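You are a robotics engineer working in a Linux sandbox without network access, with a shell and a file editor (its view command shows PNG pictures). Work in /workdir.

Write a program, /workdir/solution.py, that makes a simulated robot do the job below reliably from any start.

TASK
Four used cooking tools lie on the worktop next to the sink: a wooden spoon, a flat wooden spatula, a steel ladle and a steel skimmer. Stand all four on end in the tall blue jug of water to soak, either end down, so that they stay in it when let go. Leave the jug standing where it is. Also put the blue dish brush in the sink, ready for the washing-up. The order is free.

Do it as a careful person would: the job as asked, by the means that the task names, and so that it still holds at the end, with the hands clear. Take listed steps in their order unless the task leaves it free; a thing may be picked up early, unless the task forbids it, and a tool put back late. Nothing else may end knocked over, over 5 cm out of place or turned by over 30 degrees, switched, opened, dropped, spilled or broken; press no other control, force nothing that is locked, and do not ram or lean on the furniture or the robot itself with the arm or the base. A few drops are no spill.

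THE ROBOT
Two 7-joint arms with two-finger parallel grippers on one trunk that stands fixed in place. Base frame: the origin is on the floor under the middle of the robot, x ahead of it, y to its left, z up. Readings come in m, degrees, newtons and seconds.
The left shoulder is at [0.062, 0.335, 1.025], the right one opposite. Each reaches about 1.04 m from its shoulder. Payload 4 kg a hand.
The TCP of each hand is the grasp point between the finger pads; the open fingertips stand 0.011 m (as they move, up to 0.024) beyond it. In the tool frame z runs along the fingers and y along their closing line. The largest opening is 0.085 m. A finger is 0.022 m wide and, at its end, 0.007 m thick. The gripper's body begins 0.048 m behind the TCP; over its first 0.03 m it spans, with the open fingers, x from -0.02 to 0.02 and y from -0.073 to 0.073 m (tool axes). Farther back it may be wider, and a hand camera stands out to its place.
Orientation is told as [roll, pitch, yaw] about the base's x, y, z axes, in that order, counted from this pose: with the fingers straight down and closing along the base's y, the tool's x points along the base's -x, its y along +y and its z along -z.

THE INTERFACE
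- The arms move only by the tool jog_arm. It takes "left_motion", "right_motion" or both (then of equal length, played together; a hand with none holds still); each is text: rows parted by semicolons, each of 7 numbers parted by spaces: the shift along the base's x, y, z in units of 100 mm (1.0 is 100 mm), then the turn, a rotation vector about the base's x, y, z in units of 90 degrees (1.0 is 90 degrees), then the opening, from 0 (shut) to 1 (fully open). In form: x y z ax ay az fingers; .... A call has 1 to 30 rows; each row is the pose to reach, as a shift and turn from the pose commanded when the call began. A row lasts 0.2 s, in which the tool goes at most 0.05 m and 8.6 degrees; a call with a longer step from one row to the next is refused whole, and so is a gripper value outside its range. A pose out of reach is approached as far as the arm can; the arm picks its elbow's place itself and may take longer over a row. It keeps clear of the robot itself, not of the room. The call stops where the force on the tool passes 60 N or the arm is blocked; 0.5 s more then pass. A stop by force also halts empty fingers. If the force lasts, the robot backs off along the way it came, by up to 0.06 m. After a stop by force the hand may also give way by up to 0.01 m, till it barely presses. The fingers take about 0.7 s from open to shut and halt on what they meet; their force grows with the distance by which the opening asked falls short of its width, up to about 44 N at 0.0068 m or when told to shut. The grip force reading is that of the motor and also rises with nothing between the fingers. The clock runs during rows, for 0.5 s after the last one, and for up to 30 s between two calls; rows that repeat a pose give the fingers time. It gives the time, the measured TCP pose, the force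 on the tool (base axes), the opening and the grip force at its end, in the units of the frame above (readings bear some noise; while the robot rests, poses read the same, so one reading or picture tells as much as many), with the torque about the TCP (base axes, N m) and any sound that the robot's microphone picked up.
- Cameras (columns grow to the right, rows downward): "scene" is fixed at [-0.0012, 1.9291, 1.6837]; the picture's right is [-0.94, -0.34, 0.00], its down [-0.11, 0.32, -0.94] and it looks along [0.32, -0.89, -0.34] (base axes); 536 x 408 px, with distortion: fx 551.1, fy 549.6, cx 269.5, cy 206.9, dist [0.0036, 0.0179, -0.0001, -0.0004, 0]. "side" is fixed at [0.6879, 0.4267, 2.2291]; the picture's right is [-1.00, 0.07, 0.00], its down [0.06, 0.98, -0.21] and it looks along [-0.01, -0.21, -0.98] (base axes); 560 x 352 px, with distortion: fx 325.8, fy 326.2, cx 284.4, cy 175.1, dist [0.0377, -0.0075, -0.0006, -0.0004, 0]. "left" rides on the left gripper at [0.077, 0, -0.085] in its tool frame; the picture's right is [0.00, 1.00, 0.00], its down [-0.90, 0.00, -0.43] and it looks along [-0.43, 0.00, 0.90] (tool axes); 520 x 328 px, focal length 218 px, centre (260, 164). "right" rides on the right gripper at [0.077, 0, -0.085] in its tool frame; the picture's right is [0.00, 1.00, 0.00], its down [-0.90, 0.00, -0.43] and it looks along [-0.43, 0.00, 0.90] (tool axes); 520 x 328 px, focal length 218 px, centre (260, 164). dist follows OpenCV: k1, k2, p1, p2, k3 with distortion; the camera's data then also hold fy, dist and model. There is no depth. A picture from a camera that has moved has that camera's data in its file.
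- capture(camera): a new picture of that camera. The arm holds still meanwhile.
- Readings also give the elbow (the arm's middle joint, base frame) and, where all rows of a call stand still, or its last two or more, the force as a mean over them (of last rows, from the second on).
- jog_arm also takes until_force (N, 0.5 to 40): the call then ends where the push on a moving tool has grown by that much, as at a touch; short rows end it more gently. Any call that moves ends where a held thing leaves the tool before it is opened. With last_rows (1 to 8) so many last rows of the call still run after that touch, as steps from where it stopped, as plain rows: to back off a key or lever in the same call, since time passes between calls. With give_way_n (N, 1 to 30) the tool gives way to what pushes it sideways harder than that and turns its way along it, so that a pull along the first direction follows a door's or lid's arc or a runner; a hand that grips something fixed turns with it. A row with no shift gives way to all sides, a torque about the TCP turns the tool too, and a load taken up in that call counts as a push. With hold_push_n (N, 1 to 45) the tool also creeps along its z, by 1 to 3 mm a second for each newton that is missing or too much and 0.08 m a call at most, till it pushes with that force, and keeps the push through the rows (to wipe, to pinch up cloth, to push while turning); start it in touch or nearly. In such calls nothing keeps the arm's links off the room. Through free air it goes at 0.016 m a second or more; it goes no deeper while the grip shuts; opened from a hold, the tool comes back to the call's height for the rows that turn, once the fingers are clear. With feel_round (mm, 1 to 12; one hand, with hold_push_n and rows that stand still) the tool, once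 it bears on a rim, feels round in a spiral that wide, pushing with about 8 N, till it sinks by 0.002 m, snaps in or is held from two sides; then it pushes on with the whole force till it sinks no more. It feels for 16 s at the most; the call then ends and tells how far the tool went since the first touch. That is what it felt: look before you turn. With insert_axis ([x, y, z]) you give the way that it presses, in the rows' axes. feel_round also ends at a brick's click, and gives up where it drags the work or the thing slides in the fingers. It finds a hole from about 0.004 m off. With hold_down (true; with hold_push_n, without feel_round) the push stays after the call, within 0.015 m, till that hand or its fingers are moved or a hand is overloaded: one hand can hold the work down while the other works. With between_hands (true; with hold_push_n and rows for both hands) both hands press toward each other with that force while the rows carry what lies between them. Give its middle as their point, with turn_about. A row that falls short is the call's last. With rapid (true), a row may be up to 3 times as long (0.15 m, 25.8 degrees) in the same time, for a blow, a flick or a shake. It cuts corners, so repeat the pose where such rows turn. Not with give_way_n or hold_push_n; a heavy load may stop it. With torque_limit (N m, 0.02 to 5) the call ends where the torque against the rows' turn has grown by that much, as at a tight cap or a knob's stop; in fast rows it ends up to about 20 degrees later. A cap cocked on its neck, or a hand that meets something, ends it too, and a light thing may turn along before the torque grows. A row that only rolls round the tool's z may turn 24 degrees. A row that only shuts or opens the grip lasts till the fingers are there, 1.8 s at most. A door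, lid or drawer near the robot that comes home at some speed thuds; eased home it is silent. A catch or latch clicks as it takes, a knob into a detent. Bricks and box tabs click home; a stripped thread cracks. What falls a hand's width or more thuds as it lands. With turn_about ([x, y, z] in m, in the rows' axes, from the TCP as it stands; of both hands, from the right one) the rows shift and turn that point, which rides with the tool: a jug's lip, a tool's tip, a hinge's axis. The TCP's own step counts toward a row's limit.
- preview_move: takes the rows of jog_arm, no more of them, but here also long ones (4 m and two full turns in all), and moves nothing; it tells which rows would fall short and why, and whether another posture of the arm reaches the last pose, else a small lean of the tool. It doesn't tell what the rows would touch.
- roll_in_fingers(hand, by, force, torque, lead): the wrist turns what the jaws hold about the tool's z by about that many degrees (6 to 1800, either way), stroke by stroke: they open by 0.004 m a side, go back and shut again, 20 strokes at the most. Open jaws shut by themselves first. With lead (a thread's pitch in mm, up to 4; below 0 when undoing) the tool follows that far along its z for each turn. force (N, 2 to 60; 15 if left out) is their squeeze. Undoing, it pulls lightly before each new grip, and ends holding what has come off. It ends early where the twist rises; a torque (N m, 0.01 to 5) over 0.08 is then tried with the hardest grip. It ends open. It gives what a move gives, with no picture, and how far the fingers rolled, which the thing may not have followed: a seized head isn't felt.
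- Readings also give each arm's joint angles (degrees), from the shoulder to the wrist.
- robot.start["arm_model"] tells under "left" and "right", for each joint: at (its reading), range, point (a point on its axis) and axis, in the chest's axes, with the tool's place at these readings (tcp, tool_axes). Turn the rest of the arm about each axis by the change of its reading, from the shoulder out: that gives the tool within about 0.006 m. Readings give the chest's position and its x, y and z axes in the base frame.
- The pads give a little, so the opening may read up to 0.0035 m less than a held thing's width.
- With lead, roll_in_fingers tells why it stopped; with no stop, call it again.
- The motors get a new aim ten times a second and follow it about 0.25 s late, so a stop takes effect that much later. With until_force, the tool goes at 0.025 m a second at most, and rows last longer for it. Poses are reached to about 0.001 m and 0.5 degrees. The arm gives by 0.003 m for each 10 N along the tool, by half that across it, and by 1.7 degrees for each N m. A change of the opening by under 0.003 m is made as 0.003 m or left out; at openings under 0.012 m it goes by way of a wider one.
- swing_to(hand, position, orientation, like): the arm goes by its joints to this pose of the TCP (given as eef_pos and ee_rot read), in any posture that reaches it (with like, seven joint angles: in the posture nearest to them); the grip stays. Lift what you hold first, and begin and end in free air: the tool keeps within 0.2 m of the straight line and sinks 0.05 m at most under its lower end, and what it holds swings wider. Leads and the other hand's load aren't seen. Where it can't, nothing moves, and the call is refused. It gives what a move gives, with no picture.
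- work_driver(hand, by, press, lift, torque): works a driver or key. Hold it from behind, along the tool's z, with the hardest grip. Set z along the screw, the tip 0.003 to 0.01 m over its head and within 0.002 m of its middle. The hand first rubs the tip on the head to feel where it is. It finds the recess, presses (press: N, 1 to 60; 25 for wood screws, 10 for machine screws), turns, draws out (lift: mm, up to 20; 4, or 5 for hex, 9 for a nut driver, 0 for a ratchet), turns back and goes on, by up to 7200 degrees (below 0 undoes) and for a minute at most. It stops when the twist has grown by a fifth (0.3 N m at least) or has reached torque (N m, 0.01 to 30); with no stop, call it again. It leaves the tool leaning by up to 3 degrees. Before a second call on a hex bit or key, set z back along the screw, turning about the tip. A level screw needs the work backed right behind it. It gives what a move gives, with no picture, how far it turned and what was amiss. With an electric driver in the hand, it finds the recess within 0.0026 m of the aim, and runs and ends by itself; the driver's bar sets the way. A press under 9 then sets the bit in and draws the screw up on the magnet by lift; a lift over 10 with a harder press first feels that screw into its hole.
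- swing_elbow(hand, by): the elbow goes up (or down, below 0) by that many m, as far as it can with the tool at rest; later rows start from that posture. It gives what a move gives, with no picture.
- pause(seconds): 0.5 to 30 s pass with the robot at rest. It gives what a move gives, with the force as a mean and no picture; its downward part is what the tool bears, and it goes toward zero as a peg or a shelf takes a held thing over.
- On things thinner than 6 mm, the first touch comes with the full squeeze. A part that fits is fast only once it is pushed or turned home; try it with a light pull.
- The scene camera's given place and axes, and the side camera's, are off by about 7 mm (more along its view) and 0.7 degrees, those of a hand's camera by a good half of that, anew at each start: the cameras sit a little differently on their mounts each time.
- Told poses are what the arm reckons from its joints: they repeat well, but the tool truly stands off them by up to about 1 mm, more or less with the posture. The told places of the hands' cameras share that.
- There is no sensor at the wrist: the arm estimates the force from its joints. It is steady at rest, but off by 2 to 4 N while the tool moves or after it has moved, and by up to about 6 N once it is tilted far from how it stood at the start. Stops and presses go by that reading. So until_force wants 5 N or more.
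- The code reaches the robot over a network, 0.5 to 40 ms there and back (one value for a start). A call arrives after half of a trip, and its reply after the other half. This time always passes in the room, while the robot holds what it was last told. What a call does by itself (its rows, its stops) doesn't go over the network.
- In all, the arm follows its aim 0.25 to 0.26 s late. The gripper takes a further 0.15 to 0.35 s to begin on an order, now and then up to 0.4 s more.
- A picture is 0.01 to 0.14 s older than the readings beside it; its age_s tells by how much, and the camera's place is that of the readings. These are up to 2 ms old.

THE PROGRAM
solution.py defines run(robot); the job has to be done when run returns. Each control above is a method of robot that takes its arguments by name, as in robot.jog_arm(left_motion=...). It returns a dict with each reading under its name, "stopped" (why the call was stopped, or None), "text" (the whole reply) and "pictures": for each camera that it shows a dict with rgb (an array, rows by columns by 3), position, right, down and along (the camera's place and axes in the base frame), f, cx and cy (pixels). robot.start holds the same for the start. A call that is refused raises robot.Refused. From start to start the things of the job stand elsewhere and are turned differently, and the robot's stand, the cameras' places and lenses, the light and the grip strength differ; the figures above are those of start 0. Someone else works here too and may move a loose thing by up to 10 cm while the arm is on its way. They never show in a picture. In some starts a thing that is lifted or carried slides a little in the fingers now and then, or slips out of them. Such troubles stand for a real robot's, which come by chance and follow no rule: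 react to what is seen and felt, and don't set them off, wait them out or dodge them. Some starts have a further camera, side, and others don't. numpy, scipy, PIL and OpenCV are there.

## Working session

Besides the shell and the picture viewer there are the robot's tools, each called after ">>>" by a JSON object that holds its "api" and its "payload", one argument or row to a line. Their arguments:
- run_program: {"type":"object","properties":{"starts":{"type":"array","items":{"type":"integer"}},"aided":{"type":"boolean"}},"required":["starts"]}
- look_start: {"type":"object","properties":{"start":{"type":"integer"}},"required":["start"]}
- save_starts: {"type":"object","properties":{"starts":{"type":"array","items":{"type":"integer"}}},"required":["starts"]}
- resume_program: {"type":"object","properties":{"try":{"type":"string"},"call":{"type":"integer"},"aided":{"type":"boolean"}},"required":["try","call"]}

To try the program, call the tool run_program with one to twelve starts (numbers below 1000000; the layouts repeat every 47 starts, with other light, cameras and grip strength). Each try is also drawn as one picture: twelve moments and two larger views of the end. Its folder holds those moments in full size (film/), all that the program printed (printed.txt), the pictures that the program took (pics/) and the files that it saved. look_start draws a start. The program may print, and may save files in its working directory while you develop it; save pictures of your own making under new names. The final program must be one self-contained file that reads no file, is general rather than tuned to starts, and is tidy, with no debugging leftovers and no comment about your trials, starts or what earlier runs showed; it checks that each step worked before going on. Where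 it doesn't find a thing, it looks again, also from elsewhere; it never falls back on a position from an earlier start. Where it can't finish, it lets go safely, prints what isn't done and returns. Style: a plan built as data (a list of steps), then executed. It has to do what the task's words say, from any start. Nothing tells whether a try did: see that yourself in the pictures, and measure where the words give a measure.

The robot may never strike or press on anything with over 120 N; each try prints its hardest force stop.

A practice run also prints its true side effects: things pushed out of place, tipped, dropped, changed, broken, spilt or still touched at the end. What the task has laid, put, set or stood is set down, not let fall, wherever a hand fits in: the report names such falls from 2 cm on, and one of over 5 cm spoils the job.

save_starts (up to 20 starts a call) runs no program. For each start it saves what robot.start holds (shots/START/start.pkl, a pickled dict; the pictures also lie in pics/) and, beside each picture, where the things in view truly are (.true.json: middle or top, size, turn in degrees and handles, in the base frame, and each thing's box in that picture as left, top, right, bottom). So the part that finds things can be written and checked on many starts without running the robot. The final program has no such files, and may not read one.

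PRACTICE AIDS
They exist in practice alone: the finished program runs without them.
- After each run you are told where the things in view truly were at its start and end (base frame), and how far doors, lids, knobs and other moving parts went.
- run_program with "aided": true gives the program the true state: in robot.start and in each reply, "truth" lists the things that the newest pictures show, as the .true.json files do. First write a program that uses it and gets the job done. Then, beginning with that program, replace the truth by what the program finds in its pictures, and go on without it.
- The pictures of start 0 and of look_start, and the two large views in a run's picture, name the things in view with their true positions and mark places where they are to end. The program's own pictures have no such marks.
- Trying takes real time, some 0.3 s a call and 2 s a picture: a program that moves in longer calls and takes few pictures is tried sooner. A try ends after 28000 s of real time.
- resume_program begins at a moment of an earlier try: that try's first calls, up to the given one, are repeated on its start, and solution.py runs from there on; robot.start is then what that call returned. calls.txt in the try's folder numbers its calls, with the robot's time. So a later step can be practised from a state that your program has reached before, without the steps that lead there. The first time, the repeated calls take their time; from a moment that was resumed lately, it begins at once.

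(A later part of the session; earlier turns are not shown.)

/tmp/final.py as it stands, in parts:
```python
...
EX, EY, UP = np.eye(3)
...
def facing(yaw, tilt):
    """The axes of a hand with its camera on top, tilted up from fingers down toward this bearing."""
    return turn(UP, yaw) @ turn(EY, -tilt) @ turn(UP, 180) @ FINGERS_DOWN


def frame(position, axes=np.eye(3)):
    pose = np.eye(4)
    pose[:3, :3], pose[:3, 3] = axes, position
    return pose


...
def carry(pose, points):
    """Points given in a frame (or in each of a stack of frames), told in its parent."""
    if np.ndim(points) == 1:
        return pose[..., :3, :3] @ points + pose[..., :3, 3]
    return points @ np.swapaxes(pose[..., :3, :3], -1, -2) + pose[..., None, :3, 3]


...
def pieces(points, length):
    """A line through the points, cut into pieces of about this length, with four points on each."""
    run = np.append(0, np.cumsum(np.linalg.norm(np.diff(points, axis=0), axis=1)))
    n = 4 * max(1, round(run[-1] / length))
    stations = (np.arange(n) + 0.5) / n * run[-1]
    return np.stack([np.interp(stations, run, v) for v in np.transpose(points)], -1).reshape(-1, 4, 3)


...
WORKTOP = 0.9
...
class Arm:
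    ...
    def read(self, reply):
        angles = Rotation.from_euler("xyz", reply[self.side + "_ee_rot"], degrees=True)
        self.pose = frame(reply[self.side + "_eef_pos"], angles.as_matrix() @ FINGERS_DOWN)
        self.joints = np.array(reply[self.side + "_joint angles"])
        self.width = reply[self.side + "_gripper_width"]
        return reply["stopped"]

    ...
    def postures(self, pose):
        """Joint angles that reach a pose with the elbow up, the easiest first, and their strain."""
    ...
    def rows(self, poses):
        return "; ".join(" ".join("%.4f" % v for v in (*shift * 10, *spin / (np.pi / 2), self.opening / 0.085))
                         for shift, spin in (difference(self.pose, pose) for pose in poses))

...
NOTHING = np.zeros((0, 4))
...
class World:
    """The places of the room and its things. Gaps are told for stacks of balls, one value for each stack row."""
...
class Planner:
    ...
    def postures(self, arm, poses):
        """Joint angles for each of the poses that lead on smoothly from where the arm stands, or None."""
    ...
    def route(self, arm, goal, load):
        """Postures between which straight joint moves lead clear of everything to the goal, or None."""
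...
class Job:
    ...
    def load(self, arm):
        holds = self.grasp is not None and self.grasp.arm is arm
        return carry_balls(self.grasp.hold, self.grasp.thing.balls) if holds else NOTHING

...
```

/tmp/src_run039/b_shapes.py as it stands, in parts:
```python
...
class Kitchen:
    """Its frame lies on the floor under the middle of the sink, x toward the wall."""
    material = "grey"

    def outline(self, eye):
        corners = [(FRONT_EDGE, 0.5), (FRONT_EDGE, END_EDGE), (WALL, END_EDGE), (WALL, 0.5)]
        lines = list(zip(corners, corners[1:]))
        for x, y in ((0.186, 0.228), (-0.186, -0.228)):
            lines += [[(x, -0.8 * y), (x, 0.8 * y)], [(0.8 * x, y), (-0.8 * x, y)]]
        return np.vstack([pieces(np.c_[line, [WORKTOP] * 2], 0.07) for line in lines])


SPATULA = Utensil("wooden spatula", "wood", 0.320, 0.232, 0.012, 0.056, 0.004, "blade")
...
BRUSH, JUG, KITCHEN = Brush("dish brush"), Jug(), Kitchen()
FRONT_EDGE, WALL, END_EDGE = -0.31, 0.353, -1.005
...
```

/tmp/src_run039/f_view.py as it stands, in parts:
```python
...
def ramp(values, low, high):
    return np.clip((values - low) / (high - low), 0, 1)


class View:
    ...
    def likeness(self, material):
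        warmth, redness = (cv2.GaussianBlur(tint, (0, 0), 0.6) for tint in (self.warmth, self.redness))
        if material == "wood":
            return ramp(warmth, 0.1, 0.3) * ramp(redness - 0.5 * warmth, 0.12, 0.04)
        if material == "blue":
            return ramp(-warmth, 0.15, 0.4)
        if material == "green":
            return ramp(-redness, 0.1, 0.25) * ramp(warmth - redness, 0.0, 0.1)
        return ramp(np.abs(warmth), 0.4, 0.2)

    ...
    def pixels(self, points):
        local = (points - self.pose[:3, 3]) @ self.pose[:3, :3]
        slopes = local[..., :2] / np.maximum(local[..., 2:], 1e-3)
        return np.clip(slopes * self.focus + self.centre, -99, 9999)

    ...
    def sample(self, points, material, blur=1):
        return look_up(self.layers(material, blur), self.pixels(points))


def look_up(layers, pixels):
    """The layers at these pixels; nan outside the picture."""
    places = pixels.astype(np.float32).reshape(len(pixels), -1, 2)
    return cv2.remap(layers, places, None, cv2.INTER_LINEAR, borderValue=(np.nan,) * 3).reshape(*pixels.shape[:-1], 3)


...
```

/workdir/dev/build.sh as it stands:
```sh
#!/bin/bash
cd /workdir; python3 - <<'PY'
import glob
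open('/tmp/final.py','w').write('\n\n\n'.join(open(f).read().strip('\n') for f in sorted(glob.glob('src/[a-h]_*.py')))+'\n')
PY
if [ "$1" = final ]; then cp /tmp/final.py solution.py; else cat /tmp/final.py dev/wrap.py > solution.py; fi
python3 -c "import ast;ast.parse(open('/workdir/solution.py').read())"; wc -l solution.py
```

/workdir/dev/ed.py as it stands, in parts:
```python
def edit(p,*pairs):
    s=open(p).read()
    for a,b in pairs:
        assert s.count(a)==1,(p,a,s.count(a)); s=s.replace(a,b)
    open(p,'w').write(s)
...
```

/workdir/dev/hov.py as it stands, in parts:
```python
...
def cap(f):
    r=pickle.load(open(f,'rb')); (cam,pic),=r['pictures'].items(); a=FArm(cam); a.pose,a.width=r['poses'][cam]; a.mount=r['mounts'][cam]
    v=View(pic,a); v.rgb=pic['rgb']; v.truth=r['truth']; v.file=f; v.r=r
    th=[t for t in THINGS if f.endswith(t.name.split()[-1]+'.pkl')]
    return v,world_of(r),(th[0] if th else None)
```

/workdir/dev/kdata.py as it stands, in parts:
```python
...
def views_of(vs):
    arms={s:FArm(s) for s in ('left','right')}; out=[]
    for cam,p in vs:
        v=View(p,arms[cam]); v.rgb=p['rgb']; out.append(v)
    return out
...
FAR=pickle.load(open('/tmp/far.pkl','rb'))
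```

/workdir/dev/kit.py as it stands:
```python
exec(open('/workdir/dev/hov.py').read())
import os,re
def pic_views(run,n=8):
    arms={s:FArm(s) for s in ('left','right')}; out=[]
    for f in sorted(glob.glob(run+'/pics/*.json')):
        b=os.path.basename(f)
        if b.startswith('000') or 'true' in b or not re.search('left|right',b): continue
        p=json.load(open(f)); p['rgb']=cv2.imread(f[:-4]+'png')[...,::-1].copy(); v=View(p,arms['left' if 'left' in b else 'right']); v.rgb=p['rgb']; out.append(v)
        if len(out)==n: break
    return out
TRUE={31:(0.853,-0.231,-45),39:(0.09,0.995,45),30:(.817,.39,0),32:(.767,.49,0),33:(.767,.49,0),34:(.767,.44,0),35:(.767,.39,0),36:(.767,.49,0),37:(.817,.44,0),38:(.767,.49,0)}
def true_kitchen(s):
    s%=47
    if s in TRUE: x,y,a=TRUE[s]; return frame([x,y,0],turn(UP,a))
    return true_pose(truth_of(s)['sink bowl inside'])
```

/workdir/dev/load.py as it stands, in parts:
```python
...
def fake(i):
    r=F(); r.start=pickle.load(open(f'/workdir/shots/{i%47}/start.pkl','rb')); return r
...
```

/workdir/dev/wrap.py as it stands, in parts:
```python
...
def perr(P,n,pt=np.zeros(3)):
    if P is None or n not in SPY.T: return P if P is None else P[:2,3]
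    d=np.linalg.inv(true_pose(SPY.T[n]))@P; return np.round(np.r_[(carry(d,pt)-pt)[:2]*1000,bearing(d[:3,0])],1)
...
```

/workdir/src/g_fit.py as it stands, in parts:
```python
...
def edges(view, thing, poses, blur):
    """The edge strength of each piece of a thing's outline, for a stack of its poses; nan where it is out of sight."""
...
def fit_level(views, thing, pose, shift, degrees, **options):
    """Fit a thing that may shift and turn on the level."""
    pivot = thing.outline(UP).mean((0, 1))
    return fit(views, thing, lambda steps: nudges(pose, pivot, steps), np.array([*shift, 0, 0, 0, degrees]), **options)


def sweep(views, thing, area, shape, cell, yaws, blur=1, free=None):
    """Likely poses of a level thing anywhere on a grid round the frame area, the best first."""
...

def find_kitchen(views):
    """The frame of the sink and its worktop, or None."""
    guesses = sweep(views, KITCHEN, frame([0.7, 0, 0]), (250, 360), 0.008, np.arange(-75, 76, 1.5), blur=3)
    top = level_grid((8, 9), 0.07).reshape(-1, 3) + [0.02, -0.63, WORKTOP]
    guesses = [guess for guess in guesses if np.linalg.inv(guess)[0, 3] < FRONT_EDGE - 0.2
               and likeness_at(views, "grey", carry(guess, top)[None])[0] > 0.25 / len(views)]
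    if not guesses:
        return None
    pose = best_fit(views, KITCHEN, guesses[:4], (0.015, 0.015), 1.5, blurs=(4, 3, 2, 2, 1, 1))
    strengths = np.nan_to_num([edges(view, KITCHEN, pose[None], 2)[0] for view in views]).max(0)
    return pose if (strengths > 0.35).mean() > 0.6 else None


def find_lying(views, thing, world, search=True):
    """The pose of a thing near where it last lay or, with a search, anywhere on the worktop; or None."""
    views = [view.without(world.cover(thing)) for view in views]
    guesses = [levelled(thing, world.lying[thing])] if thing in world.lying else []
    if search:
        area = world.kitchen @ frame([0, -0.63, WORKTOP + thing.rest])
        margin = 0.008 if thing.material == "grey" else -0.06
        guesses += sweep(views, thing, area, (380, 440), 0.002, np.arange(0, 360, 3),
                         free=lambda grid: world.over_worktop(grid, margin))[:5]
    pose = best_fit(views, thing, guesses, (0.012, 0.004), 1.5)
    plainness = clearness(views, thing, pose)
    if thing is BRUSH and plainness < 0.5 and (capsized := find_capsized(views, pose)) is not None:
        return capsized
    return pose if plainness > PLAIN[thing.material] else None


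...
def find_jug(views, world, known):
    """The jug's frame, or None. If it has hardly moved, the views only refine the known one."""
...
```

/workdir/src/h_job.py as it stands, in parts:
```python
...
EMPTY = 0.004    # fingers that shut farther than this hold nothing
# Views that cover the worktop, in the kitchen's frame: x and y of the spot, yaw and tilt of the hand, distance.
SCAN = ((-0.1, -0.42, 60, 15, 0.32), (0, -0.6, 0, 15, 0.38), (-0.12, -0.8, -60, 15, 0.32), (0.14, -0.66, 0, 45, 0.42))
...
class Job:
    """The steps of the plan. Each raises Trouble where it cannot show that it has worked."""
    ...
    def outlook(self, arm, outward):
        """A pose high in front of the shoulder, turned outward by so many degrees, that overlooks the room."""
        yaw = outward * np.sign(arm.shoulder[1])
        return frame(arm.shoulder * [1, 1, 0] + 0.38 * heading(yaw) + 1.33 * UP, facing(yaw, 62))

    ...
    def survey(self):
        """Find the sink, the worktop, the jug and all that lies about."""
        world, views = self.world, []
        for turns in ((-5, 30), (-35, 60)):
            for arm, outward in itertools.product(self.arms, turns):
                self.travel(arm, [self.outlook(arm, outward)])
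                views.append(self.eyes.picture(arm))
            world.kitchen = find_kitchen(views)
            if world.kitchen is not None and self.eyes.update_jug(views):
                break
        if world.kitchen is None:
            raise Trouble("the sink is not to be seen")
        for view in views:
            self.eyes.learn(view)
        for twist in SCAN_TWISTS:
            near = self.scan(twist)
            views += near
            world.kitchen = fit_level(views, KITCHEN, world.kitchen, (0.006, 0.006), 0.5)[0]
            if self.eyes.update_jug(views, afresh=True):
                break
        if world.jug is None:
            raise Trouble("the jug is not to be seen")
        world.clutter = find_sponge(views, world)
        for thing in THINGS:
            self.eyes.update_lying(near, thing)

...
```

View /tmp/m.png

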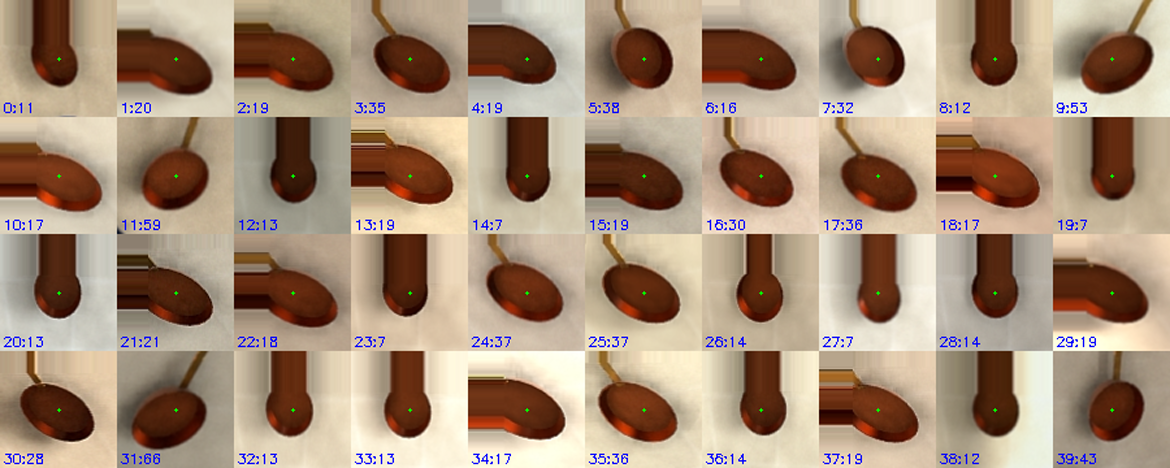

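```bash
cd /workdir && cp -r src /tmp/src_run041 && python3 - <<'EOF'
exec(open('dev/ed.py').read())
edit('src/b_shapes.py',
('''    material = "grey"

    def outline(self, eye):
        corners = [(FRONT_EDGE, 0.5), (FRONT_EDGE, END_EDGE), (WALL, END_EDGE), (WALL, 0.5)]
        lines = list(zip(corners, corners[1:]))
        for x, y in ((0.186, 0.228), (-0.186, -0.228)):
            lines += [[(x, -0.8 * y), (x, 0.8 * y)], [(0.8 * x, y), (-0.8 * x, y)]]
''','''    material = "grey"
    PAN = np.array([0.32, -0.72, 1.185])

    def outline(self, eye):
        """The worktop's edges and the sink's. Those that fix the place along the wall count twice."""
        corners = [(FRONT_EDGE, 0.5), (FRONT_EDGE, END_EDGE), (WALL, END_EDGE), (WALL, 0.5)]
        lines = [*zip(corners, corners[1:]), corners[1:3]]
        for x, y in ((0.186, 0.228), (-0.186, -0.228)):
            lines += [[(x, -0.8 * y), (x, 0.8 * y)], [(0.8 * x, y), (-0.8 * x, y)]] * 2
'''))
edit('src/f_view.py',
('''        if material == "green":
''','''        if material == "copper":
            return ramp(redness, 0.2, 0.35)
        if material == "green":
'''))
s=open('src/g_fit.py').read(); a=s.index('def find_kitchen'); b=s.index('def find_lying')
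s=s[:a]+'''def find_kitchen(views):
    """The frame of the sink and its worktop, borne out by the copper pan on the wall; or None."""
    for guess in sweep(views, KITCHEN, frame([0.6, 0.1, 0]), (250, 360), 0.008, np.arange(-75, 76, 1.5), blur=3)[:8]:
        pose, _ = fit_level(views, KITCHEN, guess, (0.015, 0.015), 1.5, blurs=(4, 3, 2, 2, 1, 1))
        pan_and_wall = carry(pose[None], KITCHEN.PAN + np.outer([0, -0.11, 0.11], EY))
        copper = np.nan_to_num([view.sample(pan_and_wall, "copper")[0, :, 2] for view in views])
        strengths = np.array([edges(view, KITCHEN, pose[None], 4)[0] for view in views])
        if (copper @ [1, -1, -1]).max() > 0.6 and np.nanmean(strengths) > 0.45:
            return pose
    return None


'''+s[b:]
open('src/g_fit.py','w').write(s)
EOF
cat > /tmp/k8.py <<'EOF'
import sys
exec(open('/workdir/dev/kdata.py').read())
import warnings; warnings.simplefilter('ignore')
part=int(sys.argv[1]); rows=[]
def feats(views,pose):
    pw = carry(pose[None], KITCHEN.PAN + np.outer([0, -0.11, 0.11], EY))
    copper = np.nan_to_num([view.sample(pw, "copper")[0, :, 2] for view in views])
    red=max(np.nan_to_num(look_up(np.dstack([v.redness]*3),v.pixels(pw))[0,0,0]) for v in views)
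    st = np.array([edges(view, KITCHEN, pose[None], 4)[0] for view in views])
    return (copper @ [1, -1, -1]).max(), red, np.nanmean(st), np.isfinite(st).any(0).mean()
for s in sorted(FAR)[part::2]:
    V=views_of(FAR[s]); K=true_kitchen(s)
    for n in sorted({4,len(V)}):
        views=V[:n]
        for k,g in enumerate(sweep(views, KITCHEN, frame([0.6, 0.1, 0]), (250, 360), 0.008, np.arange(-75, 76, 1.5), blur=3)[:8]):
            p=fit_level(views,KITCHEN,g,(0.015,0.015),1.5,blurs=(4,3,2,2,1,1))[0]
            w=World(); w.kitchen=p; j=k==0 and find_jug(views,w,None) is not None
            rows.append(np.r_[s,n,k,perr(p,K,np.array([0,-0.6,0])),feats(views,p),j])
np.save('/tmp/kk%d.npy'%part,np.array(rows))
EOF
export OMP_NUM_THREADS=1; (python3 /tmp/k8.py 0 & python3 /tmp/k8.py 1; wait); python3 - <<'EOF'
import numpy as np
np.set_printoptions(precision=2,suppress=True,linewidth=200)
R=np.vstack([np.load('/tmp/kk0.npy'),np.load('/tmp/kk1.npy')]); far=(np.abs(R[:,3:5]).max(1)>60)|(np.abs(R[:,5])>6)
T=R[R[:,2]==0]; W=R[far]
print('first: max err',np.abs(T[:,3:6]).max(0),'min',T[:,6:].min(0),'no jug',T[T[:,10]==0][:,:2])
print(T[np.argsort(T[:,6])[:4]]); print(T[np.argsort(T[:,8])[:4]])
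P=W[W[:,6]>0.3]; print(len(W),len(P)); print(P[np.argsort(-P[:,8])[:12]])
EOF
```

```text
first: max err [21.05 11.23  1.34] min [1.   0.58 0.61 0.42 1.  ] no jug []
[[ 0.    4.    0.    7.92  5.56  0.2   1.    0.63  0.69  0.93  1.  ]
 [ 2.    4.    0.   -7.8   3.9  -0.75  1.    1.12  0.68  0.91  1.  ]
 [ 4.    4.    0.   15.08  5.8   1.34  1.    0.61  0.66  0.93  1.  ]
 [ 6.    4.    0.   -4.17  6.86  0.1   1.    0.62  0.69  0.91  1.  ]]
[[19.    4.    0.   21.05 -5.69 -0.08  1.    0.65  0.61  0.95  1.  ]
 [31.    4.    0.   -6.45 -8.98 -0.12  1.    0.7   0.61  0.75  1.  ]
 [31.    8.    0.   -8.62 -1.91  0.56  1.    0.69  0.62  0.8   1.  ]
 [ 1.    4.    0.   -9.8  -3.2  -0.7   1.    0.64  0.63  0.91  1.  ]]
521 36
[[ 29.     4.     3.   108.78  -5.31  10.82   1.     0.62   0.54   0.93   0.  ]
 [ 19.     4.     4.   -77.85  -0.59  -8.21   1.     0.99   0.54   0.92   0.  ]
 [104.     4.     5.    78.37 -13.15   9.17   1.     0.67   0.52   0.93   0.  ]
 [  8.     4.     4.   -87.8   12.79  -7.91   0.31   0.1    0.52   0.88   0.  ]
 [  2.     4.     3.   -73.43  19.71  -7.23   1.     1.24   0.51   0.88   0.  ]
 [  3.     4.     5.    96.93  -8.61   9.73   1.     0.6    0.51   0.95   0.  ]
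 [ 36.     4.     7.    94.45  -3.61   7.84   1.     0.61   0.51   0.9    0.  ]
 [ 35.     4.     3.   102.98  -9.98  10.47   1.     0.65   0.51   0.95   0.  ]
 [ 23.     4.     4.   -62.59   2.6    9.35   0.9    0.6    0.51   0.85   0.  ]
 [ 51.     4.     3.   -84.54  15.64  -6.8    0.37   0.27   0.51   0.9    0.  ]
 [ 17.     4.     4.    92.14  -9.66   9.88   1.     0.59   0.51   0.95   0.  ]
 [ 63.     4.     4.    89.04  -0.23  11.32   1.     0.77   0.51   0.96   0.  ]]
```

```bash
cd /workdir && grep -n "def find_kitchen" -A 13 src/g_fit.py && grep -n "def facing" -A 6 src/*.py && grep -n "outlook" src/*.py dev/*.py && cat dev/ed.py
```

```text
102:def find_kitchen(views):
103-    """The frame of the sink and its worktop, borne out by the copper pan on the wall; or None."""
104-    for guess in sweep(views, KITCHEN, frame([0.6, 0.1, 0]), (250, 360), 0.008, np.arange(-75, 76, 1.5), blur=3)[:8]:
105-        pose, _ = fit_level(views, KITCHEN, guess, (0.015, 0.015), 1.5, blurs=(4, 3, 2, 2, 1, 1))
106-        pan_and_wall = carry(pose[None], KITCHEN.PAN + np.outer([0, -0.11, 0.11], EY))
107-        copper = np.nan_to_num([view.sample(pan_and_wall, "copper")[0, :, 2] for view in views])
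108-        strengths = np.array([edges(view, KITCHEN, pose[None], 4)[0] for view in views])
109-        if (copper @ [1, -1, -1]).max() > 0.6 and np.nanmean(strengths) > 0.45:
110-            return pose
111-    return None
112-
113-
114-def find_lying(views, thing, world, search=True):
115-    """The pose of a thing near where it last lay or, with a search, anywhere on the worktop; or None."""
src/a_head.py:53:def facing(yaw, tilt):
src/a_head.py-54-    """The axes of a hand with its camera on top, tilted up from fingers down toward this bearing."""
src/a_head.py-55-    return turn(UP, yaw) @ turn(EY, -tilt) @ turn(UP, 180) @ FINGERS_DOWN
src/a_head.py-56-
src/a_head.py-57-
src/a_head.py-58-def frame(position, axes=np.eye(3)):
src/a_head.py-59-    pose = np.eye(4)
src/h_job.py:154:    def outlook(self, arm, outward):
src/h_job.py:162:            self.travel(self.busy, [self.outlook(self.busy, 30)])
src/h_job.py:216:                self.travel(arm, [self.outlook(arm, outward)])
dev/probe_far.py:6:            job.travel(arm, [job.outlook(arm, outward)])
def edit(p,*pairs):
    s=open(p).read()
    for a,b in pairs:
        assert s.count(a)==1,(p,a,s.count(a)); s=s.replace(a,b)
    open(p,'w').write(s)
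def cut(p,a,b):
    s=open(p).read(); i=s.index(a); return s[i:s.index(b,i)] if b else s[i:]
```

```bash
cd /workdir && cat src/a_head.py src/c_arm.py
```

```text
"""Stand four cooking tools in the blue jug and put the dish brush in the sink.

The hands' cameras find the sink, the jug and the things by fitting known outlines to their pictures. Each tool is
pinched by its handle, swung upright, lowered loop first until it is felt on the jug's floor, and leant on the rim.
Lengths are in metres, angles in degrees; a pose is a 4 by 4 matrix; a ball is a row of x, y, z and its radius.
"""
import contextlib
import copy
import itertools
from dataclasses import dataclass

import cv2
import numpy as np
from scipy import optimize
from scipy.spatial.transform import Rotation

EX, EY, UP = np.eye(3)
FINGERS_DOWN = np.diag([-1.0, 1.0, -1.0])


class Trouble(Exception):
    """A step could not be done as planned."""


class NoWay(Trouble):
    """As things lie now, there is no plan for a step."""


# ---------------------------------------------------------------- geometry

def unit(v):
    return v / np.linalg.norm(v, axis=-1, keepdims=True)


def heading(degrees):
    """Level unit vector(s) at this angle from the x axis."""
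    a = np.radians(degrees)
    return np.stack([np.cos(a), np.sin(a), np.zeros_like(a)], -1)


def bearing(v):
    return np.degrees(np.arctan2(v[1], v[0]))


def wrap(degrees):
    return (degrees + 180.0) % 360.0 - 180.0


def turn(axis, degrees):
    return Rotation.from_rotvec(np.multiply.outer(np.radians(degrees), axis)).as_matrix()


def facing(yaw, tilt):
    """The axes of a hand with its camera on top, tilted up from fingers down toward this bearing."""
    return turn(UP, yaw) @ turn(EY, -tilt) @ turn(UP, 180) @ FINGERS_DOWN


def frame(position, axes=np.eye(3)):
    pose = np.eye(4)
    pose[:3, :3], pose[:3, 3] = axes, position
    return pose


def shifted(pose, shift):
    return frame(pose[:3, 3] + shift, pose[:3, :3])


def carry(pose, points):
    """Points given in a frame (or in each of a stack of frames), told in its parent."""
    if np.ndim(points) == 1:
        return pose[..., :3, :3] @ points + pose[..., :3, 3]
    return points @ np.swapaxes(pose[..., :3, :3], -1, -2) + pose[..., None, :3, 3]


def difference(a, b):
    """Shift and rotation vector that lead from pose a to pose b."""
    return b[:3, 3] - a[:3, 3], Rotation.from_matrix(b[:3, :3] @ a[:3, :3].T).as_rotvec()


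def between(a, b, step, step_degrees):
    """Evenly spaced poses after a, up to b."""
    shift, spin = difference(a, b)
    n = int(max(1, np.ceil(np.linalg.norm(shift) / step), np.ceil(np.degrees(np.linalg.norm(spin)) / step_degrees)))
    return [frame(a[:3, 3] + shift * k / n, Rotation.from_rotvec(spin * k / n).as_matrix() @ a[:3, :3])
            for k in range(1, n + 1)]


def beads(a, b, radius, spacing=None):
    """Balls that fill the rod from a to b."""
    n = int(np.ceil(np.linalg.norm(np.subtract(b, a)) / (spacing or 1.2 * radius))) + 1
    return np.c_[np.linspace(a, b, n), np.full(n, radius)]


def carry_balls(pose, balls):
    return np.c_[carry(pose, balls[:, :3]), balls[:, 3]]


def pieces(points, length):
    """A line through the points, cut into pieces of about this length, with four points on each."""
    run = np.append(0, np.cumsum(np.linalg.norm(np.diff(points, axis=0), axis=1)))
    n = 4 * max(1, round(run[-1] / length))
    stations = (np.arange(n) + 0.5) / n * run[-1]
    return np.stack([np.interp(stations, run, v) for v in np.transpose(points)], -1).reshape(-1, 4, 3)


def arc(centre, x_radius, y_radius, first, last):
    return centre + heading(np.linspace(first, last, 40)) * [x_radius, y_radius, 0]


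def silhouette(points, eye):
    """The closed line round a convex body's points, counterclockwise as seen from the eye."""
    sight = unit(eye - points.mean(0))
    across = unit(np.cross(sight, EX))
    flat = (points - eye) @ np.c_[np.cross(across, sight), across] / ((eye - points) @ sight)[:, None]
    hull = cv2.convexHull(1000 * flat.astype(np.float32), returnPoints=False).ravel()
    return points[np.append(hull, hull[0])]


# ---------------------------------------------------------------- the arms

CAMERA_PLACE = np.array([0.077, 0.0, -0.085])
CAMERA_AXES = np.array([[0.0, -0.902, -0.431], [1.0, 0.0, 0.0], [0.0, -0.431, 0.902]])


def fingertip_reach(opening):
    """How far the fingertips stand beyond the TCP."""
    return 0.0245 - 0.057 * (1 - np.sqrt(1 - ((opening / 2 - 0.005) / 0.057) ** 2))


def euler_zyz(m, sign):
    return (np.arctan2(sign * m[..., 1, 2], sign * m[..., 0, 2]),
            sign * np.arccos(np.clip(m[..., 2, 2], -1, 1)),
            np.arctan2(sign * m[..., 2, 1], -sign * m[..., 2, 0]))


class Arm:
    """One arm: its kinematics, its newest readings and its plain motions."""

    UPPER, FORE, HAND = 0.4208, 0.3143, 0.3095
    STRETCH = 0.729
    SWIVELS = np.radians(np.arange(-80.0, 81.0, 10.0)) + 1e-3

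    def __init__(self, robot, side):
        self.robot, self.side = robot, side
        model = robot.start["arm_model"][side]
        chest = frame(robot.start["chest position"], np.transpose(robot.start["chest axes"]))
        self.model_joints = np.array(model["at"])
        self.limits = np.array(model["range"])
        self.joint_points = carry(chest, np.array(model["point"]))
        self.joint_axes = unit(np.array(model["axis"]) @ chest[:3, :3].T)
        self.model_tcp = chest @ frame(model["tcp"], np.transpose(model["tool_axes"]))
        self.shoulder = np.append(self.joint_points[0, :2], self.joint_points[1, 2])
        mirror = np.sign(self.joint_axes[0, 2])
        self.signs = np.array([mirror, 1, -mirror, 1, -mirror, 1, -mirror])
        self.opening = 0.085
        self.mount = np.eye(4)     # how the hand's camera is off its told place
        self.read(robot.start)

    def read(self, reply):
        angles = Rotation.from_euler("xyz", reply[self.side + "_ee_rot"], degrees=True)
        self.pose = frame(reply[self.side + "_eef_pos"], angles.as_matrix() @ FINGERS_DOWN)
        self.joints = np.array(reply[self.side + "_joint angles"])
        self.width = reply[self.side + "_gripper_width"]
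        return reply["stopped"]

    def forward(self, joints):
        """Elbow places and TCP poses for rows of joint angles."""
        pose = np.tile(np.eye(4), (len(joints), 1, 1))
        for i, (point, axis) in enumerate(zip(self.joint_points, self.joint_axes)):
            if i == 3:
                elbow = carry(pose, point)
            step = np.tile(np.eye(4), (len(joints), 1, 1))
            step[:, :3, :3] = turn(axis, joints[:, i] - self.model_joints[i])
            step[:, :3, 3] = point - step[:, :3, :3] @ point
            pose = pose @ step
        return elbow, pose @ self.model_tcp

    def extension(self, pose):
        """Distance from the shoulder to the wrist at this TCP pose."""
        return np.linalg.norm(pose[..., :3, 3] - self.HAND * pose[..., :3, 2] - self.shoulder, axis=-1)

    def postures(self, pose):
        """Joint angles that reach a pose with the elbow up, the easiest first, and their strain."""
        if not 0.27 < self.extension(pose) < self.STRETCH:
            return np.zeros((0, 7)), np.zeros(0)
        reach = pose[:3, 3] - self.HAND * pose[:3, 2] - self.shoulder
        d, along = np.linalg.norm(reach), unit(reach)
        rise = unit(UP - along * along[2])
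        run = (d * d + self.UPPER ** 2 - self.FORE ** 2) / (2 * d)
        elbow = run * along + np.sqrt(self.UPPER ** 2 - run ** 2) * (
            np.outer(np.cos(self.SWIVELS), rise) + np.outer(np.sin(self.SWIVELS), np.cross(along, rise)))
        upper, fore = unit(elbow), unit(reach - elbow)
        hinge = unit(np.cross(upper, fore))
        at_shoulder = np.stack([np.cross(hinge, upper), hinge, upper], -1)
        at_wrist = np.stack([np.cross(hinge, fore), hinge, fore], 1) @ pose[:3, :3] @ np.diag([-1.0, -1.0, 1.0])
        bend = np.arccos(np.sum(upper * fore, -1))
        joints = np.degrees(np.vstack([np.stack([*euler_zyz(at_shoulder, a), bend, *euler_zyz(at_wrist, b)], -1)
                                       for a in (1, -1) for b in (1, -1)])) * self.signs
        room = np.minimum(joints - self.limits[:, 0], self.limits[:, 1] - joints)
        strain = (np.tile(self.SWIVELS, 4) ** 2 + ((joints[:, [0, 2, 4]] / 120) ** 2).sum(1)
                  + (np.clip(1 - np.c_[room, np.abs(joints[:, 5])] / 25, 0, None) ** 2).sum(1))
        order = [i for i in np.argsort(strain) if room[i].min() > 4]
        return joints[order], strain[order]

    def stages(self, start, goal):
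        """Postures that cut a straight joint move into swings that are short and do not sag."""
        for n in range(1, 8):
            heights = self.forward(np.linspace(start, goal, 6 * n + 1))[1][:, 2, 3]
            sag = max(min(heights[k], heights[k + 6]) - heights[k:k + 7].min() for k in range(0, 6 * n, 6))
            if np.abs(goal - start).max() / n < 100 and sag < 0.03:
                break
        return list(np.linspace(start, goal, n + 1)[1:])

    def rows(self, poses):
        return "; ".join(" ".join("%.4f" % v for v in (*shift * 10, *spin / (np.pi / 2), self.opening / 0.085))
                         for shift, spin in (difference(self.pose, pose) for pose in poses))

    def glide(self, waypoints, step=0.025, step_degrees=5.0, **options):
        """Go through the waypoints in straight lines; gives the reason for a stop, or None."""
        poses = []
        for waypoint in waypoints:
            poses += between(poses[-1] if poses else self.pose, waypoint, step, step_degrees)
        for first in range(0, len(poses), 30):
            batch = poses[first:first + 30]
            if first and np.linalg.norm(batch[0][:3, 3] - self.pose[:3, 3]) > step + 0.015:
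                return "fell short"
            stopped = self.read(self.robot.jog_arm(**{self.side + "_motion": self.rows(batch)}, **options))
            if stopped:
                return stopped
        return None

    def can_glide(self, waypoints):
        """Whether the arm can go through the waypoints from its present posture."""
        reply = self.robot.preview_move(**{self.side + "_motion": self.rows(waypoints)})
        return "every row is in reach" in reply["text"]

    def set_fingers(self, opening):
        self.opening = opening
        self.read(self.robot.jog_arm(**{self.side + "_motion": self.rows([self.pose] * 3)}))

    def swing(self, pose, joints):
        m = pose[:3, :3] @ FINGERS_DOWN
        yaw = np.degrees(np.arctan2(m[1, 0], m[0, 0]))
        m = turn(UP, -yaw) @ m
        angles = [np.degrees(np.arctan2(-m[1, 2], m[1, 1])), np.degrees(np.arctan2(-m[2, 0], m[0, 0])), yaw]
        return self.read(self.robot.swing_to(hand=self.side, position=pose[:3, 3].tolist(),
                                             orientation=[float(a) for a in angles], like=joints.tolist()))
```

```bash
cd /workdir && python3 - <<'EOF'
exec(open('dev/ed.py').read())
edit('src/g_fit.py',('np.nanmean(strengths) > 0.45:','np.nanmean(strengths) > 0.55:'),
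('''        strengths = np.array([edges(view, KITCHEN, pose[None], 4)[0] for view in views])
''','''        strengths = [edges(view, KITCHEN, pose[None], 4) for view in views]
'''))
edit('src/h_job.py',
('''# Views that cover the worktop, in''','''OUTLOOKS = (((-5, 30), 62), ((-35, 60), 62), ((-20, 15, 45), 75))    # rounds of looks at the room: turns and tilt
# Views that cover the worktop, in'''),
('def outlook(self, arm, outward):','def outlook(self, arm, outward=30, tilt=62):'),
('facing(yaw, 62))','facing(yaw, tilt))'),
('[self.outlook(self.busy, 30)]','[self.outlook(self.busy)]'),
('for turns in ((-5, 30), (-35, 60)):','for turns, tilt in OUTLOOKS:'),
('[self.outlook(arm, outward)]','[self.outlook(arm, outward, tilt)]'))
EOF
cat > /tmp/k9.py <<'EOF'
exec(open('/workdir/dev/kit.py').read())
job=Job(fake(0))
for turns,tilt in OUTLOOKS:
    for arm,o in itertools.product(job.arms,turns):
        P=job.outlook(arm,o,tilt); ps=job.planner.postures(arm,[P]); r=None if ps is None else job.planner.route(arm,ps[0],NOTHING)
        print(arm.side,o,tilt,None if ps is None else ps[0].round(),r and len(r))
        if r: arm.joints=ps[0]; arm.pose=P
# final-fit accuracy, old and new outline
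class Old:
    material='grey'
    def outline(self, eye):
        corners = [(FRONT_EDGE, 0.5), (FRONT_EDGE, END_EDGE), (WALL, END_EDGE), (WALL, 0.5)]
        lines = list(zip(corners, corners[1:]))
        for x, y in ((0.186, 0.228), (-0.186, -0.228)):
            lines += [[(x, -0.8 * y), (x, 0.8 * y)], [(0.8 * x, y), (-0.8 * x, y)]]
        return np.vstack([pieces(np.c_[line, [WORKTOP] * 2], 0.07) for line in lines])
E=[];seen=set()
for run in sorted(glob.glob('runs/0[2-4]*_start*'))[::-1]:
    s=int(run.split('start')[1]); fs=sorted(glob.glob(run+'/cap_*_far.pkl'))+sorted(glob.glob(run+'/cap_*_near.pkl'))[:4]
    nxt=sorted(glob.glob(run+'/cap_*.pkl'))
    if s in seen or len(fs)<8 or len(nxt)<=len(fs): continue
    seen.add(s); V=[cap(f)[0] for f in fs]; mounts=cap(nxt[len(fs)])[0].r['mounts']
    for v in V: v.arm.mount=mounts[v.arm.side]
    K=true_kitchen(s); K0=cap(fs[-1])[1].kitchen
    E.append([np.r_[perr(p,K,np.array([0.32,-0.72,0]))] for p in (fit_level(V,k,K0,(0.006,0.006),0.5)[0] for k in (Old(),KITCHEN))])
E=np.array(E); print(len(E),'mean',E.mean(0),'std',E.std(0),'max',np.abs(E).max(0),sep='\n')
EOF
OMP_NUM_THREADS=1 python3 /tmp/k9.py
```

```text
left -5 62 [ -9. -28.  -5. 103. -14.  44.  13.] 1
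left 30 62 [-30. -28.  -0. 103.  -0.  43.   0.] 1
right -5 62 [  5. -28.   0. 103.   0.  43.  -0.] 1
right 30 62 [-16. -28.   5. 103.  14.  44. -13.] 1
left -35 62 [ 21. -28.  -5. 103. -14.  44.  13.] 1
left 60 62 [-46. -28.   5. 103.  14.  44. -13.] 1
right -35 62 [ 21. -28.  -5. 103. -14.  44.  13.] 1
right 60 62 [-46. -28.   5. 103.  14.  44. -13.] 1
left -20 75 [ 20. -33.  -0. 117.  -0.  21.   0.] 1
left 15 75 [-15. -33.  -0. 117.  -0.  21.   0.] 1
left 45 75 [-45. -33.  -0. 117.  -0.  21.   0.] 1
right -20 75 [ 20. -33.   0. 117.   0.  21.  -0.] 1
right 15 75 [-15. -33.   0. 117.   0.  21.  -0.] 1
right 45 75 [-45. -33.   0. 117.   0.  21.  -0.] 1
35
mean
[[-1.639  3.841 -0.048]
 [-1.431  3.985 -0.028]]
std
[[3.652 1.885 0.156]
 [3.776 1.898 0.166]]
max
[[6.11  8.484 0.392]
 [6.316 8.423 0.373]]
```

```bash
cd /workdir && dev/build.sh
```

```text
1959 solution.py
```

>>> {"api": "run_program", "payload": {
  "starts": [31,39,78,86],
  "aided": true
}}

```text
start 31: the program ran to its end; ended at 380 s after 166 calls; force stops 0; side effects: none; picture: runs/043_start31/film.png
truly, at the start (base frame, m): wooden spoon middle [0.491, -0.452, 0.904], turned -45.0 degrees; enamel jug middle [0.595, -0.825, 0.995], turned 108.0 degrees; wooden spatula middle [0.375, -0.413, 0.904], turned -45.0 degrees; ladle middle [0.231, -0.724, 0.913], turned 113.0 degrees; skimmer middle [0.19, -0.626, 0.902], turned -45.0 degrees; dish brush middle [0.528, -0.641, 0.92], turned 51.0 degrees; sink bowl inside top [0.853, -0.231, 0.73], turned -135.0 degrees
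truly, at the end (base frame, m): wooden spoon middle [0.614, -0.849, 1.051], turned -75.0 degrees; enamel jug middle [0.595, -0.825, 0.995], turned 108.0 degrees; wooden spatula middle [0.602, -0.822, 1.053], turned -173.0 degrees; ladle middle [0.627, -0.841, 1.051], turned -70.0 degrees; skimmer middle [0.625, -0.852, 1.063], turned -75.0 degrees; dish brush middle [0.763, -0.309, 0.75], turned 120.0 degrees; sink bowl inside top [0.853, -0.231, 0.73], turned -135.0 degrees
truly, parts that move: tap lever turns from 0 (shut) to 40 (open) degrees: -0 at the start, -0 to -0 on the way, -0 at the end; tap spout turns from 0 (shut) to 60 (open) degrees: 0 at the start, 0 to 0 on the way, 0 at the end; right sink unit sink cupboard door turns from 0 (shut) to 94 (open) degrees: 0 at the start, 0 to 0 on the way, 0 at the end; sink unit cupboard door turns from 0 (shut) to 94 (open) degrees: 0 at the start, 0 to 0 on the way, 0 at the end
calls 166 pics 40 t 379.8 troubles: {}

start 39: the program ran to its end; ended at 406 s after 183 calls; force stops 0; side effects: none; picture: runs/043_start39/film.png
truly, at the start (base frame, m): wooden spoon middle [0.311, 0.633, 0.904], turned 45.0 degrees; enamel jug middle [0.75, 0.72, 0.995], turned -26.0 degrees; wooden spatula middle [0.272, 0.516, 0.904], turned 45.0 degrees; ladle middle [0.583, 0.372, 0.913], turned -157.0 degrees; skimmer middle [0.485, 0.331, 0.902], turned 45.0 degrees; dish brush middle [0.378, 0.764, 0.92], turned 165.0 degrees; sink bowl inside top [0.09, 0.995, 0.73], turned -45.0 degrees
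truly, at the end (base frame, m): wooden spoon middle [0.718, 0.735, 1.054], turned -12.0 degrees; enamel jug middle [0.749, 0.718, 0.995], turned -28.0 degrees; wooden spatula middle [0.725, 0.756, 1.053], turned -5.0 degrees; ladle middle [0.708, 0.743, 1.051], turned 35.0 degrees; skimmer middle [0.747, 0.757, 1.067], turned -19.0 degrees; dish brush middle [0.174, 0.905, 0.75], turned 60.0 degrees; sink bowl inside top [0.09, 0.995, 0.73], turned -45.0 degrees
truly, parts that move: tap lever turns from 0 (shut) to 40 (open) degrees: -0 at the start, -0 to -0 on the way, -0 at the end; tap spout turns from 0 (shut) to 60 (open) degrees: 0 at the start, 0 to 0 on the way, 0 at the end; sink unit cupboard door turns from 0 (shut) to 94 (open) degrees: 0 at the start, 0 to 0 on the way, 0 at the end
calls 183 pics 45 t 405.9 troubles: {'dish brush slipped out of fingers': 1}

start 78: the program ran to its end; ended at 760 s after 346 calls; force stops 0; side effects: none; picture: runs/043_start78/film.png
truly, at the start (base frame, m): wooden spoon middle [0.491, -0.452, 0.904], turned -45.0 degrees; enamel jug middle [0.595, -0.825, 0.995], turned 108.0 degrees; wooden spatula middle [0.375, -0.413, 0.904], turned -45.0 degrees; ladle middle [0.231, -0.724, 0.913], turned 113.0 degrees; skimmer middle [0.19, -0.626, 0.902], turned -45.0 degrees; dish brush middle [0.528, -0.641, 0.92], turned 51.0 degrees; sink bowl inside top [0.854, -0.231, 0.73], turned -135.0 degrees
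truly, at the end (base frame, m): wooden spoon middle [0.626, -0.848, 1.048], turned -97.0 degrees; enamel jug middle [0.595, -0.825, 0.995], turned 108.0 degrees; wooden spatula middle [0.628, -0.836, 1.055], turned -93.0 degrees; ladle middle [0.604, -0.825, 1.052], turned -43.0 degrees; skimmer middle [0.622, -0.862, 1.065], turned -68.0 degrees; dish brush middle [0.764, -0.313, 0.75], turned 120.0 degrees; sink bowl inside top [0.854, -0.231, 0.73], turned -135.0 degrees
truly, parts that move: tap lever turns from 0 (shut) to 40 (open) degrees: -0 at the start, -0 to -0 on the way, -0 at the end; tap spout turns from 0 (shut) to 60 (open) degrees: 0 at the start, 0 to 0 on the way, 0 at the end; right sink unit sink cupboard door turns from 0 (shut) to 94 (open) degrees: 0 at the start, 0 to 0 on the way, 0 at the end
calls 346 pics 98 t 759.6 troubles: {'spatula slipped out of fingers': 1, 'spatula is not where it was': 2, 'skimmer slipped out of fingers': 4, 'skimmer is not where it was': 1}

start 86: the program ran to its end; ended at 433 s after 191 calls; force stops 0; side effects: none; picture: runs/043_start86/film.png
truly, at the start (base frame, m): wooden spoon middle [0.311, 0.633, 0.904], turned 45.0 degrees; enamel jug middle [0.75, 0.72, 0.995], turned -26.0 degrees; wooden spatula middle [0.272, 0.516, 0.904], turned 45.0 degrees; ladle middle [0.583, 0.372, 0.913], turned -157.0 degrees; skimmer middle [0.485, 0.331, 0.902], turned 45.0 degrees; dish brush middle [0.378, 0.764, 0.92], turned 165.0 degrees; sink bowl inside top [0.09, 0.995, 0.73], turned -45.0 degrees
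truly, at the end (base frame, m): wooden spoon middle [0.72, 0.742, 1.052], turned -22.0 degrees; enamel jug middle [0.749, 0.72, 0.995], turned -27.0 degrees; wooden spatula middle [0.708, 0.749, 1.054], turned 53.0 degrees; ladle middle [0.731, 0.757, 1.052], turned 0.0 degrees; skimmer middle [0.721, 0.751, 1.064], turned -18.0 degrees; dish brush middle [0.181, 0.91, 0.75], turned 60.0 degrees; sink bowl inside top [0.09, 0.995, 0.73], turned -45.0 degrees
truly, parts that move: tap lever turns from 0 (shut) to 40 (open) degrees: -0 at the start, -0 to -0 on the way, -0 at the end; tap spout turns from 0 (shut) to 60 (open) degrees: 0 at the start, 0 to 0 on the way, 0 at the end; sink unit cupboard door turns from 0 (shut) to 94 (open) degrees: 0 at the start, 0 to 0 on the way, 0 at the end
calls 191 pics 46 t 433.2 troubles: {'spatula slipped out of fingers': 1}
```

```bash
cd /workdir && grep -n "skimmer\|TROUBLE\|taken\|hold" runs/043_start78/log.txt | sed -n 1,200p | cut -c1-190 | tail -75
```

```text
9:  19    38 p8     lying skimmer search [-1. -1.  0.] yaw0 tilt90 c0.50 2.8s
14:  28    70 p10    taken w 0.0164 43.6
24:  50   125 p14    taken w 0.012 43.4
26:  52   128 p14  TROUBLE in advance the wooden spatula slipped out of the fingers
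35:  70   172 p21  TROUBLE in advance the wooden spatula is not where it was
48:  95   238 p29    taken w 0.012 43.6
58: 110   267 p32  TROUBLE in advance the wooden spatula is not where it was
64: 122   295 p34    taken w 0.012 44.2
66: 125   300 p35    hold [ 1. -0.  4.] yaw4 tilt179 -> [ 7. -0.  4.] yaw4 tilt179
70: 129   304 p36    hold [ 7. -0.  4.] yaw90 tilt179 -> [ 7. -0.  4.] yaw90 tilt179
83: 155   368 p42    taken w 0.012 44.0
84: 158   374 p43    hold [ 3.  0. -0.] yaw19 tilt180 -> [ 2.  0. -0.] yaw19 tilt180
87: 162   381 p44    hold [-1. -0.  0.] yaw82 tilt180 -> [-0. -0.  0.] yaw82 tilt180
97: 178   421 p47    move skimmer right [0.22 1.   0.   0.   0.  ]  0.3s
98: 181   428 p48    lying skimmer search [-2. -2.  0.] yaw1 tilt90 c0.45 1.1s
99: 181   428 p48    move skimmer right [0.22 1.   0.   0.   0.  ]  0.3s
103: 188   442 p49  TROUBLE in advance the skimmer slipped out of the fingers
104: 189   443 p49  SEARCH skimmer
106: 198   459 p53    lying skimmer search [-3. -2.  0.] yaw-0 tilt90 c0.43 1.8s
108: 200   465 p54    move skimmer right [0.22 1.   0.   0.   0.  ]  0.2s
109: 203   472 p55    lying skimmer search [-1. -2.  0.] yaw-0 tilt90 c0.47 0.8s
110: 203   472 p55    move skimmer right [0.22 1.   0.   0.   0.  ]  0.2s
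113: 210   485 p56    taken w 0.012 44.2
115: 212   486 p56  TROUBLE in advance the skimmer slipped out of the fingers
116: 213   488 p56  SEARCH skimmer
118: 222   504 p60    lying skimmer search [-2. -1.  0.] yaw1 tilt90 c0.45 1.8s
120: 224   510 p61    move skimmer right [0.22 1.   0.   0.   0.  ]  0.2s
121: 227   517 p62    lying skimmer search [-1. -2.  0.] yaw0 tilt90 c0.47 0.8s
122: 227   517 p62    move skimmer right [0.22 1.   0.   0.   0.  ]  0.2s
125: 234   531 p63    taken w 0.012 43.6
127: 236   534 p63  TROUBLE in advance the skimmer slipped out of the fingers
128: 237   535 p63  SEARCH skimmer
130: 246   551 p67    lying skimmer search [ 1. -3.  0.] yaw-0 tilt90 c0.47 1.7s
132: 248   558 p68    move skimmer right [0.22 1.   0.   0.   0.  ]  0.2s
133: 251   565 p69    lying skimmer search [-1. -0.  0.] yaw1 tilt90 c0.45 0.9s
134: 251   565 p69    move skimmer right [0.22 1.   0.   0.   0.  ]  0.2s
137: 258   578 p70    taken w 0.012 43.6
139: 260   581 p70  TROUBLE in advance the skimmer slipped out of the fingers
140: 261   583 p70  SEARCH skimmer
142: 270   598 p74    lying skimmer search [-2. -2.  0.] yaw-0 tilt90 c0.45 2.4s
144: 272   606 p75    move skimmer right [0.22 1.   0.   0.   0.  ]  0.3s
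145: 275   613 p76    lying skimmer search [-1. -0.  0.] yaw-0 tilt90 c0.45 0.8s
146: 275   613 p76    move skimmer right [0.22 1.   0.   0.   0.  ]  0.2s
148: 278   618 p77  TROUBLE in advance the skimmer is not where it was
150: 282   626 p78    move skimmer right [0.22 1.   0.   0.   0.  ]  0.2s
151: 285   634 p79    lying skimmer search [-2. -2.  0.] yaw0 tilt90 c0.46 0.8s
152: 285   634 p79    move skimmer right [0.22 1.   0.   0.   0.  ]  0.2s
154: 291   647 p79    taken w 0.012 44.2
155: 294   652 p80    hold [-1. -0. -0.] yaw70 tilt180 -> [-0. -0. -0.] yaw70 tilt180
158: 298   656 p81    hold [-1.  0. -1.] yaw43 tilt166 -> [ 0.  0. -1.] yaw43 tilt166
163: 310   687 p83    soaking skimmer [-8.  5. 14.] yaw-10 tilt161 az32
166: 310   687 p83  advance skimmer True
184: 345   754 p98    soaking skimmer [ -9.  -9. -28.] yaw-74 tilt161 az-84
```

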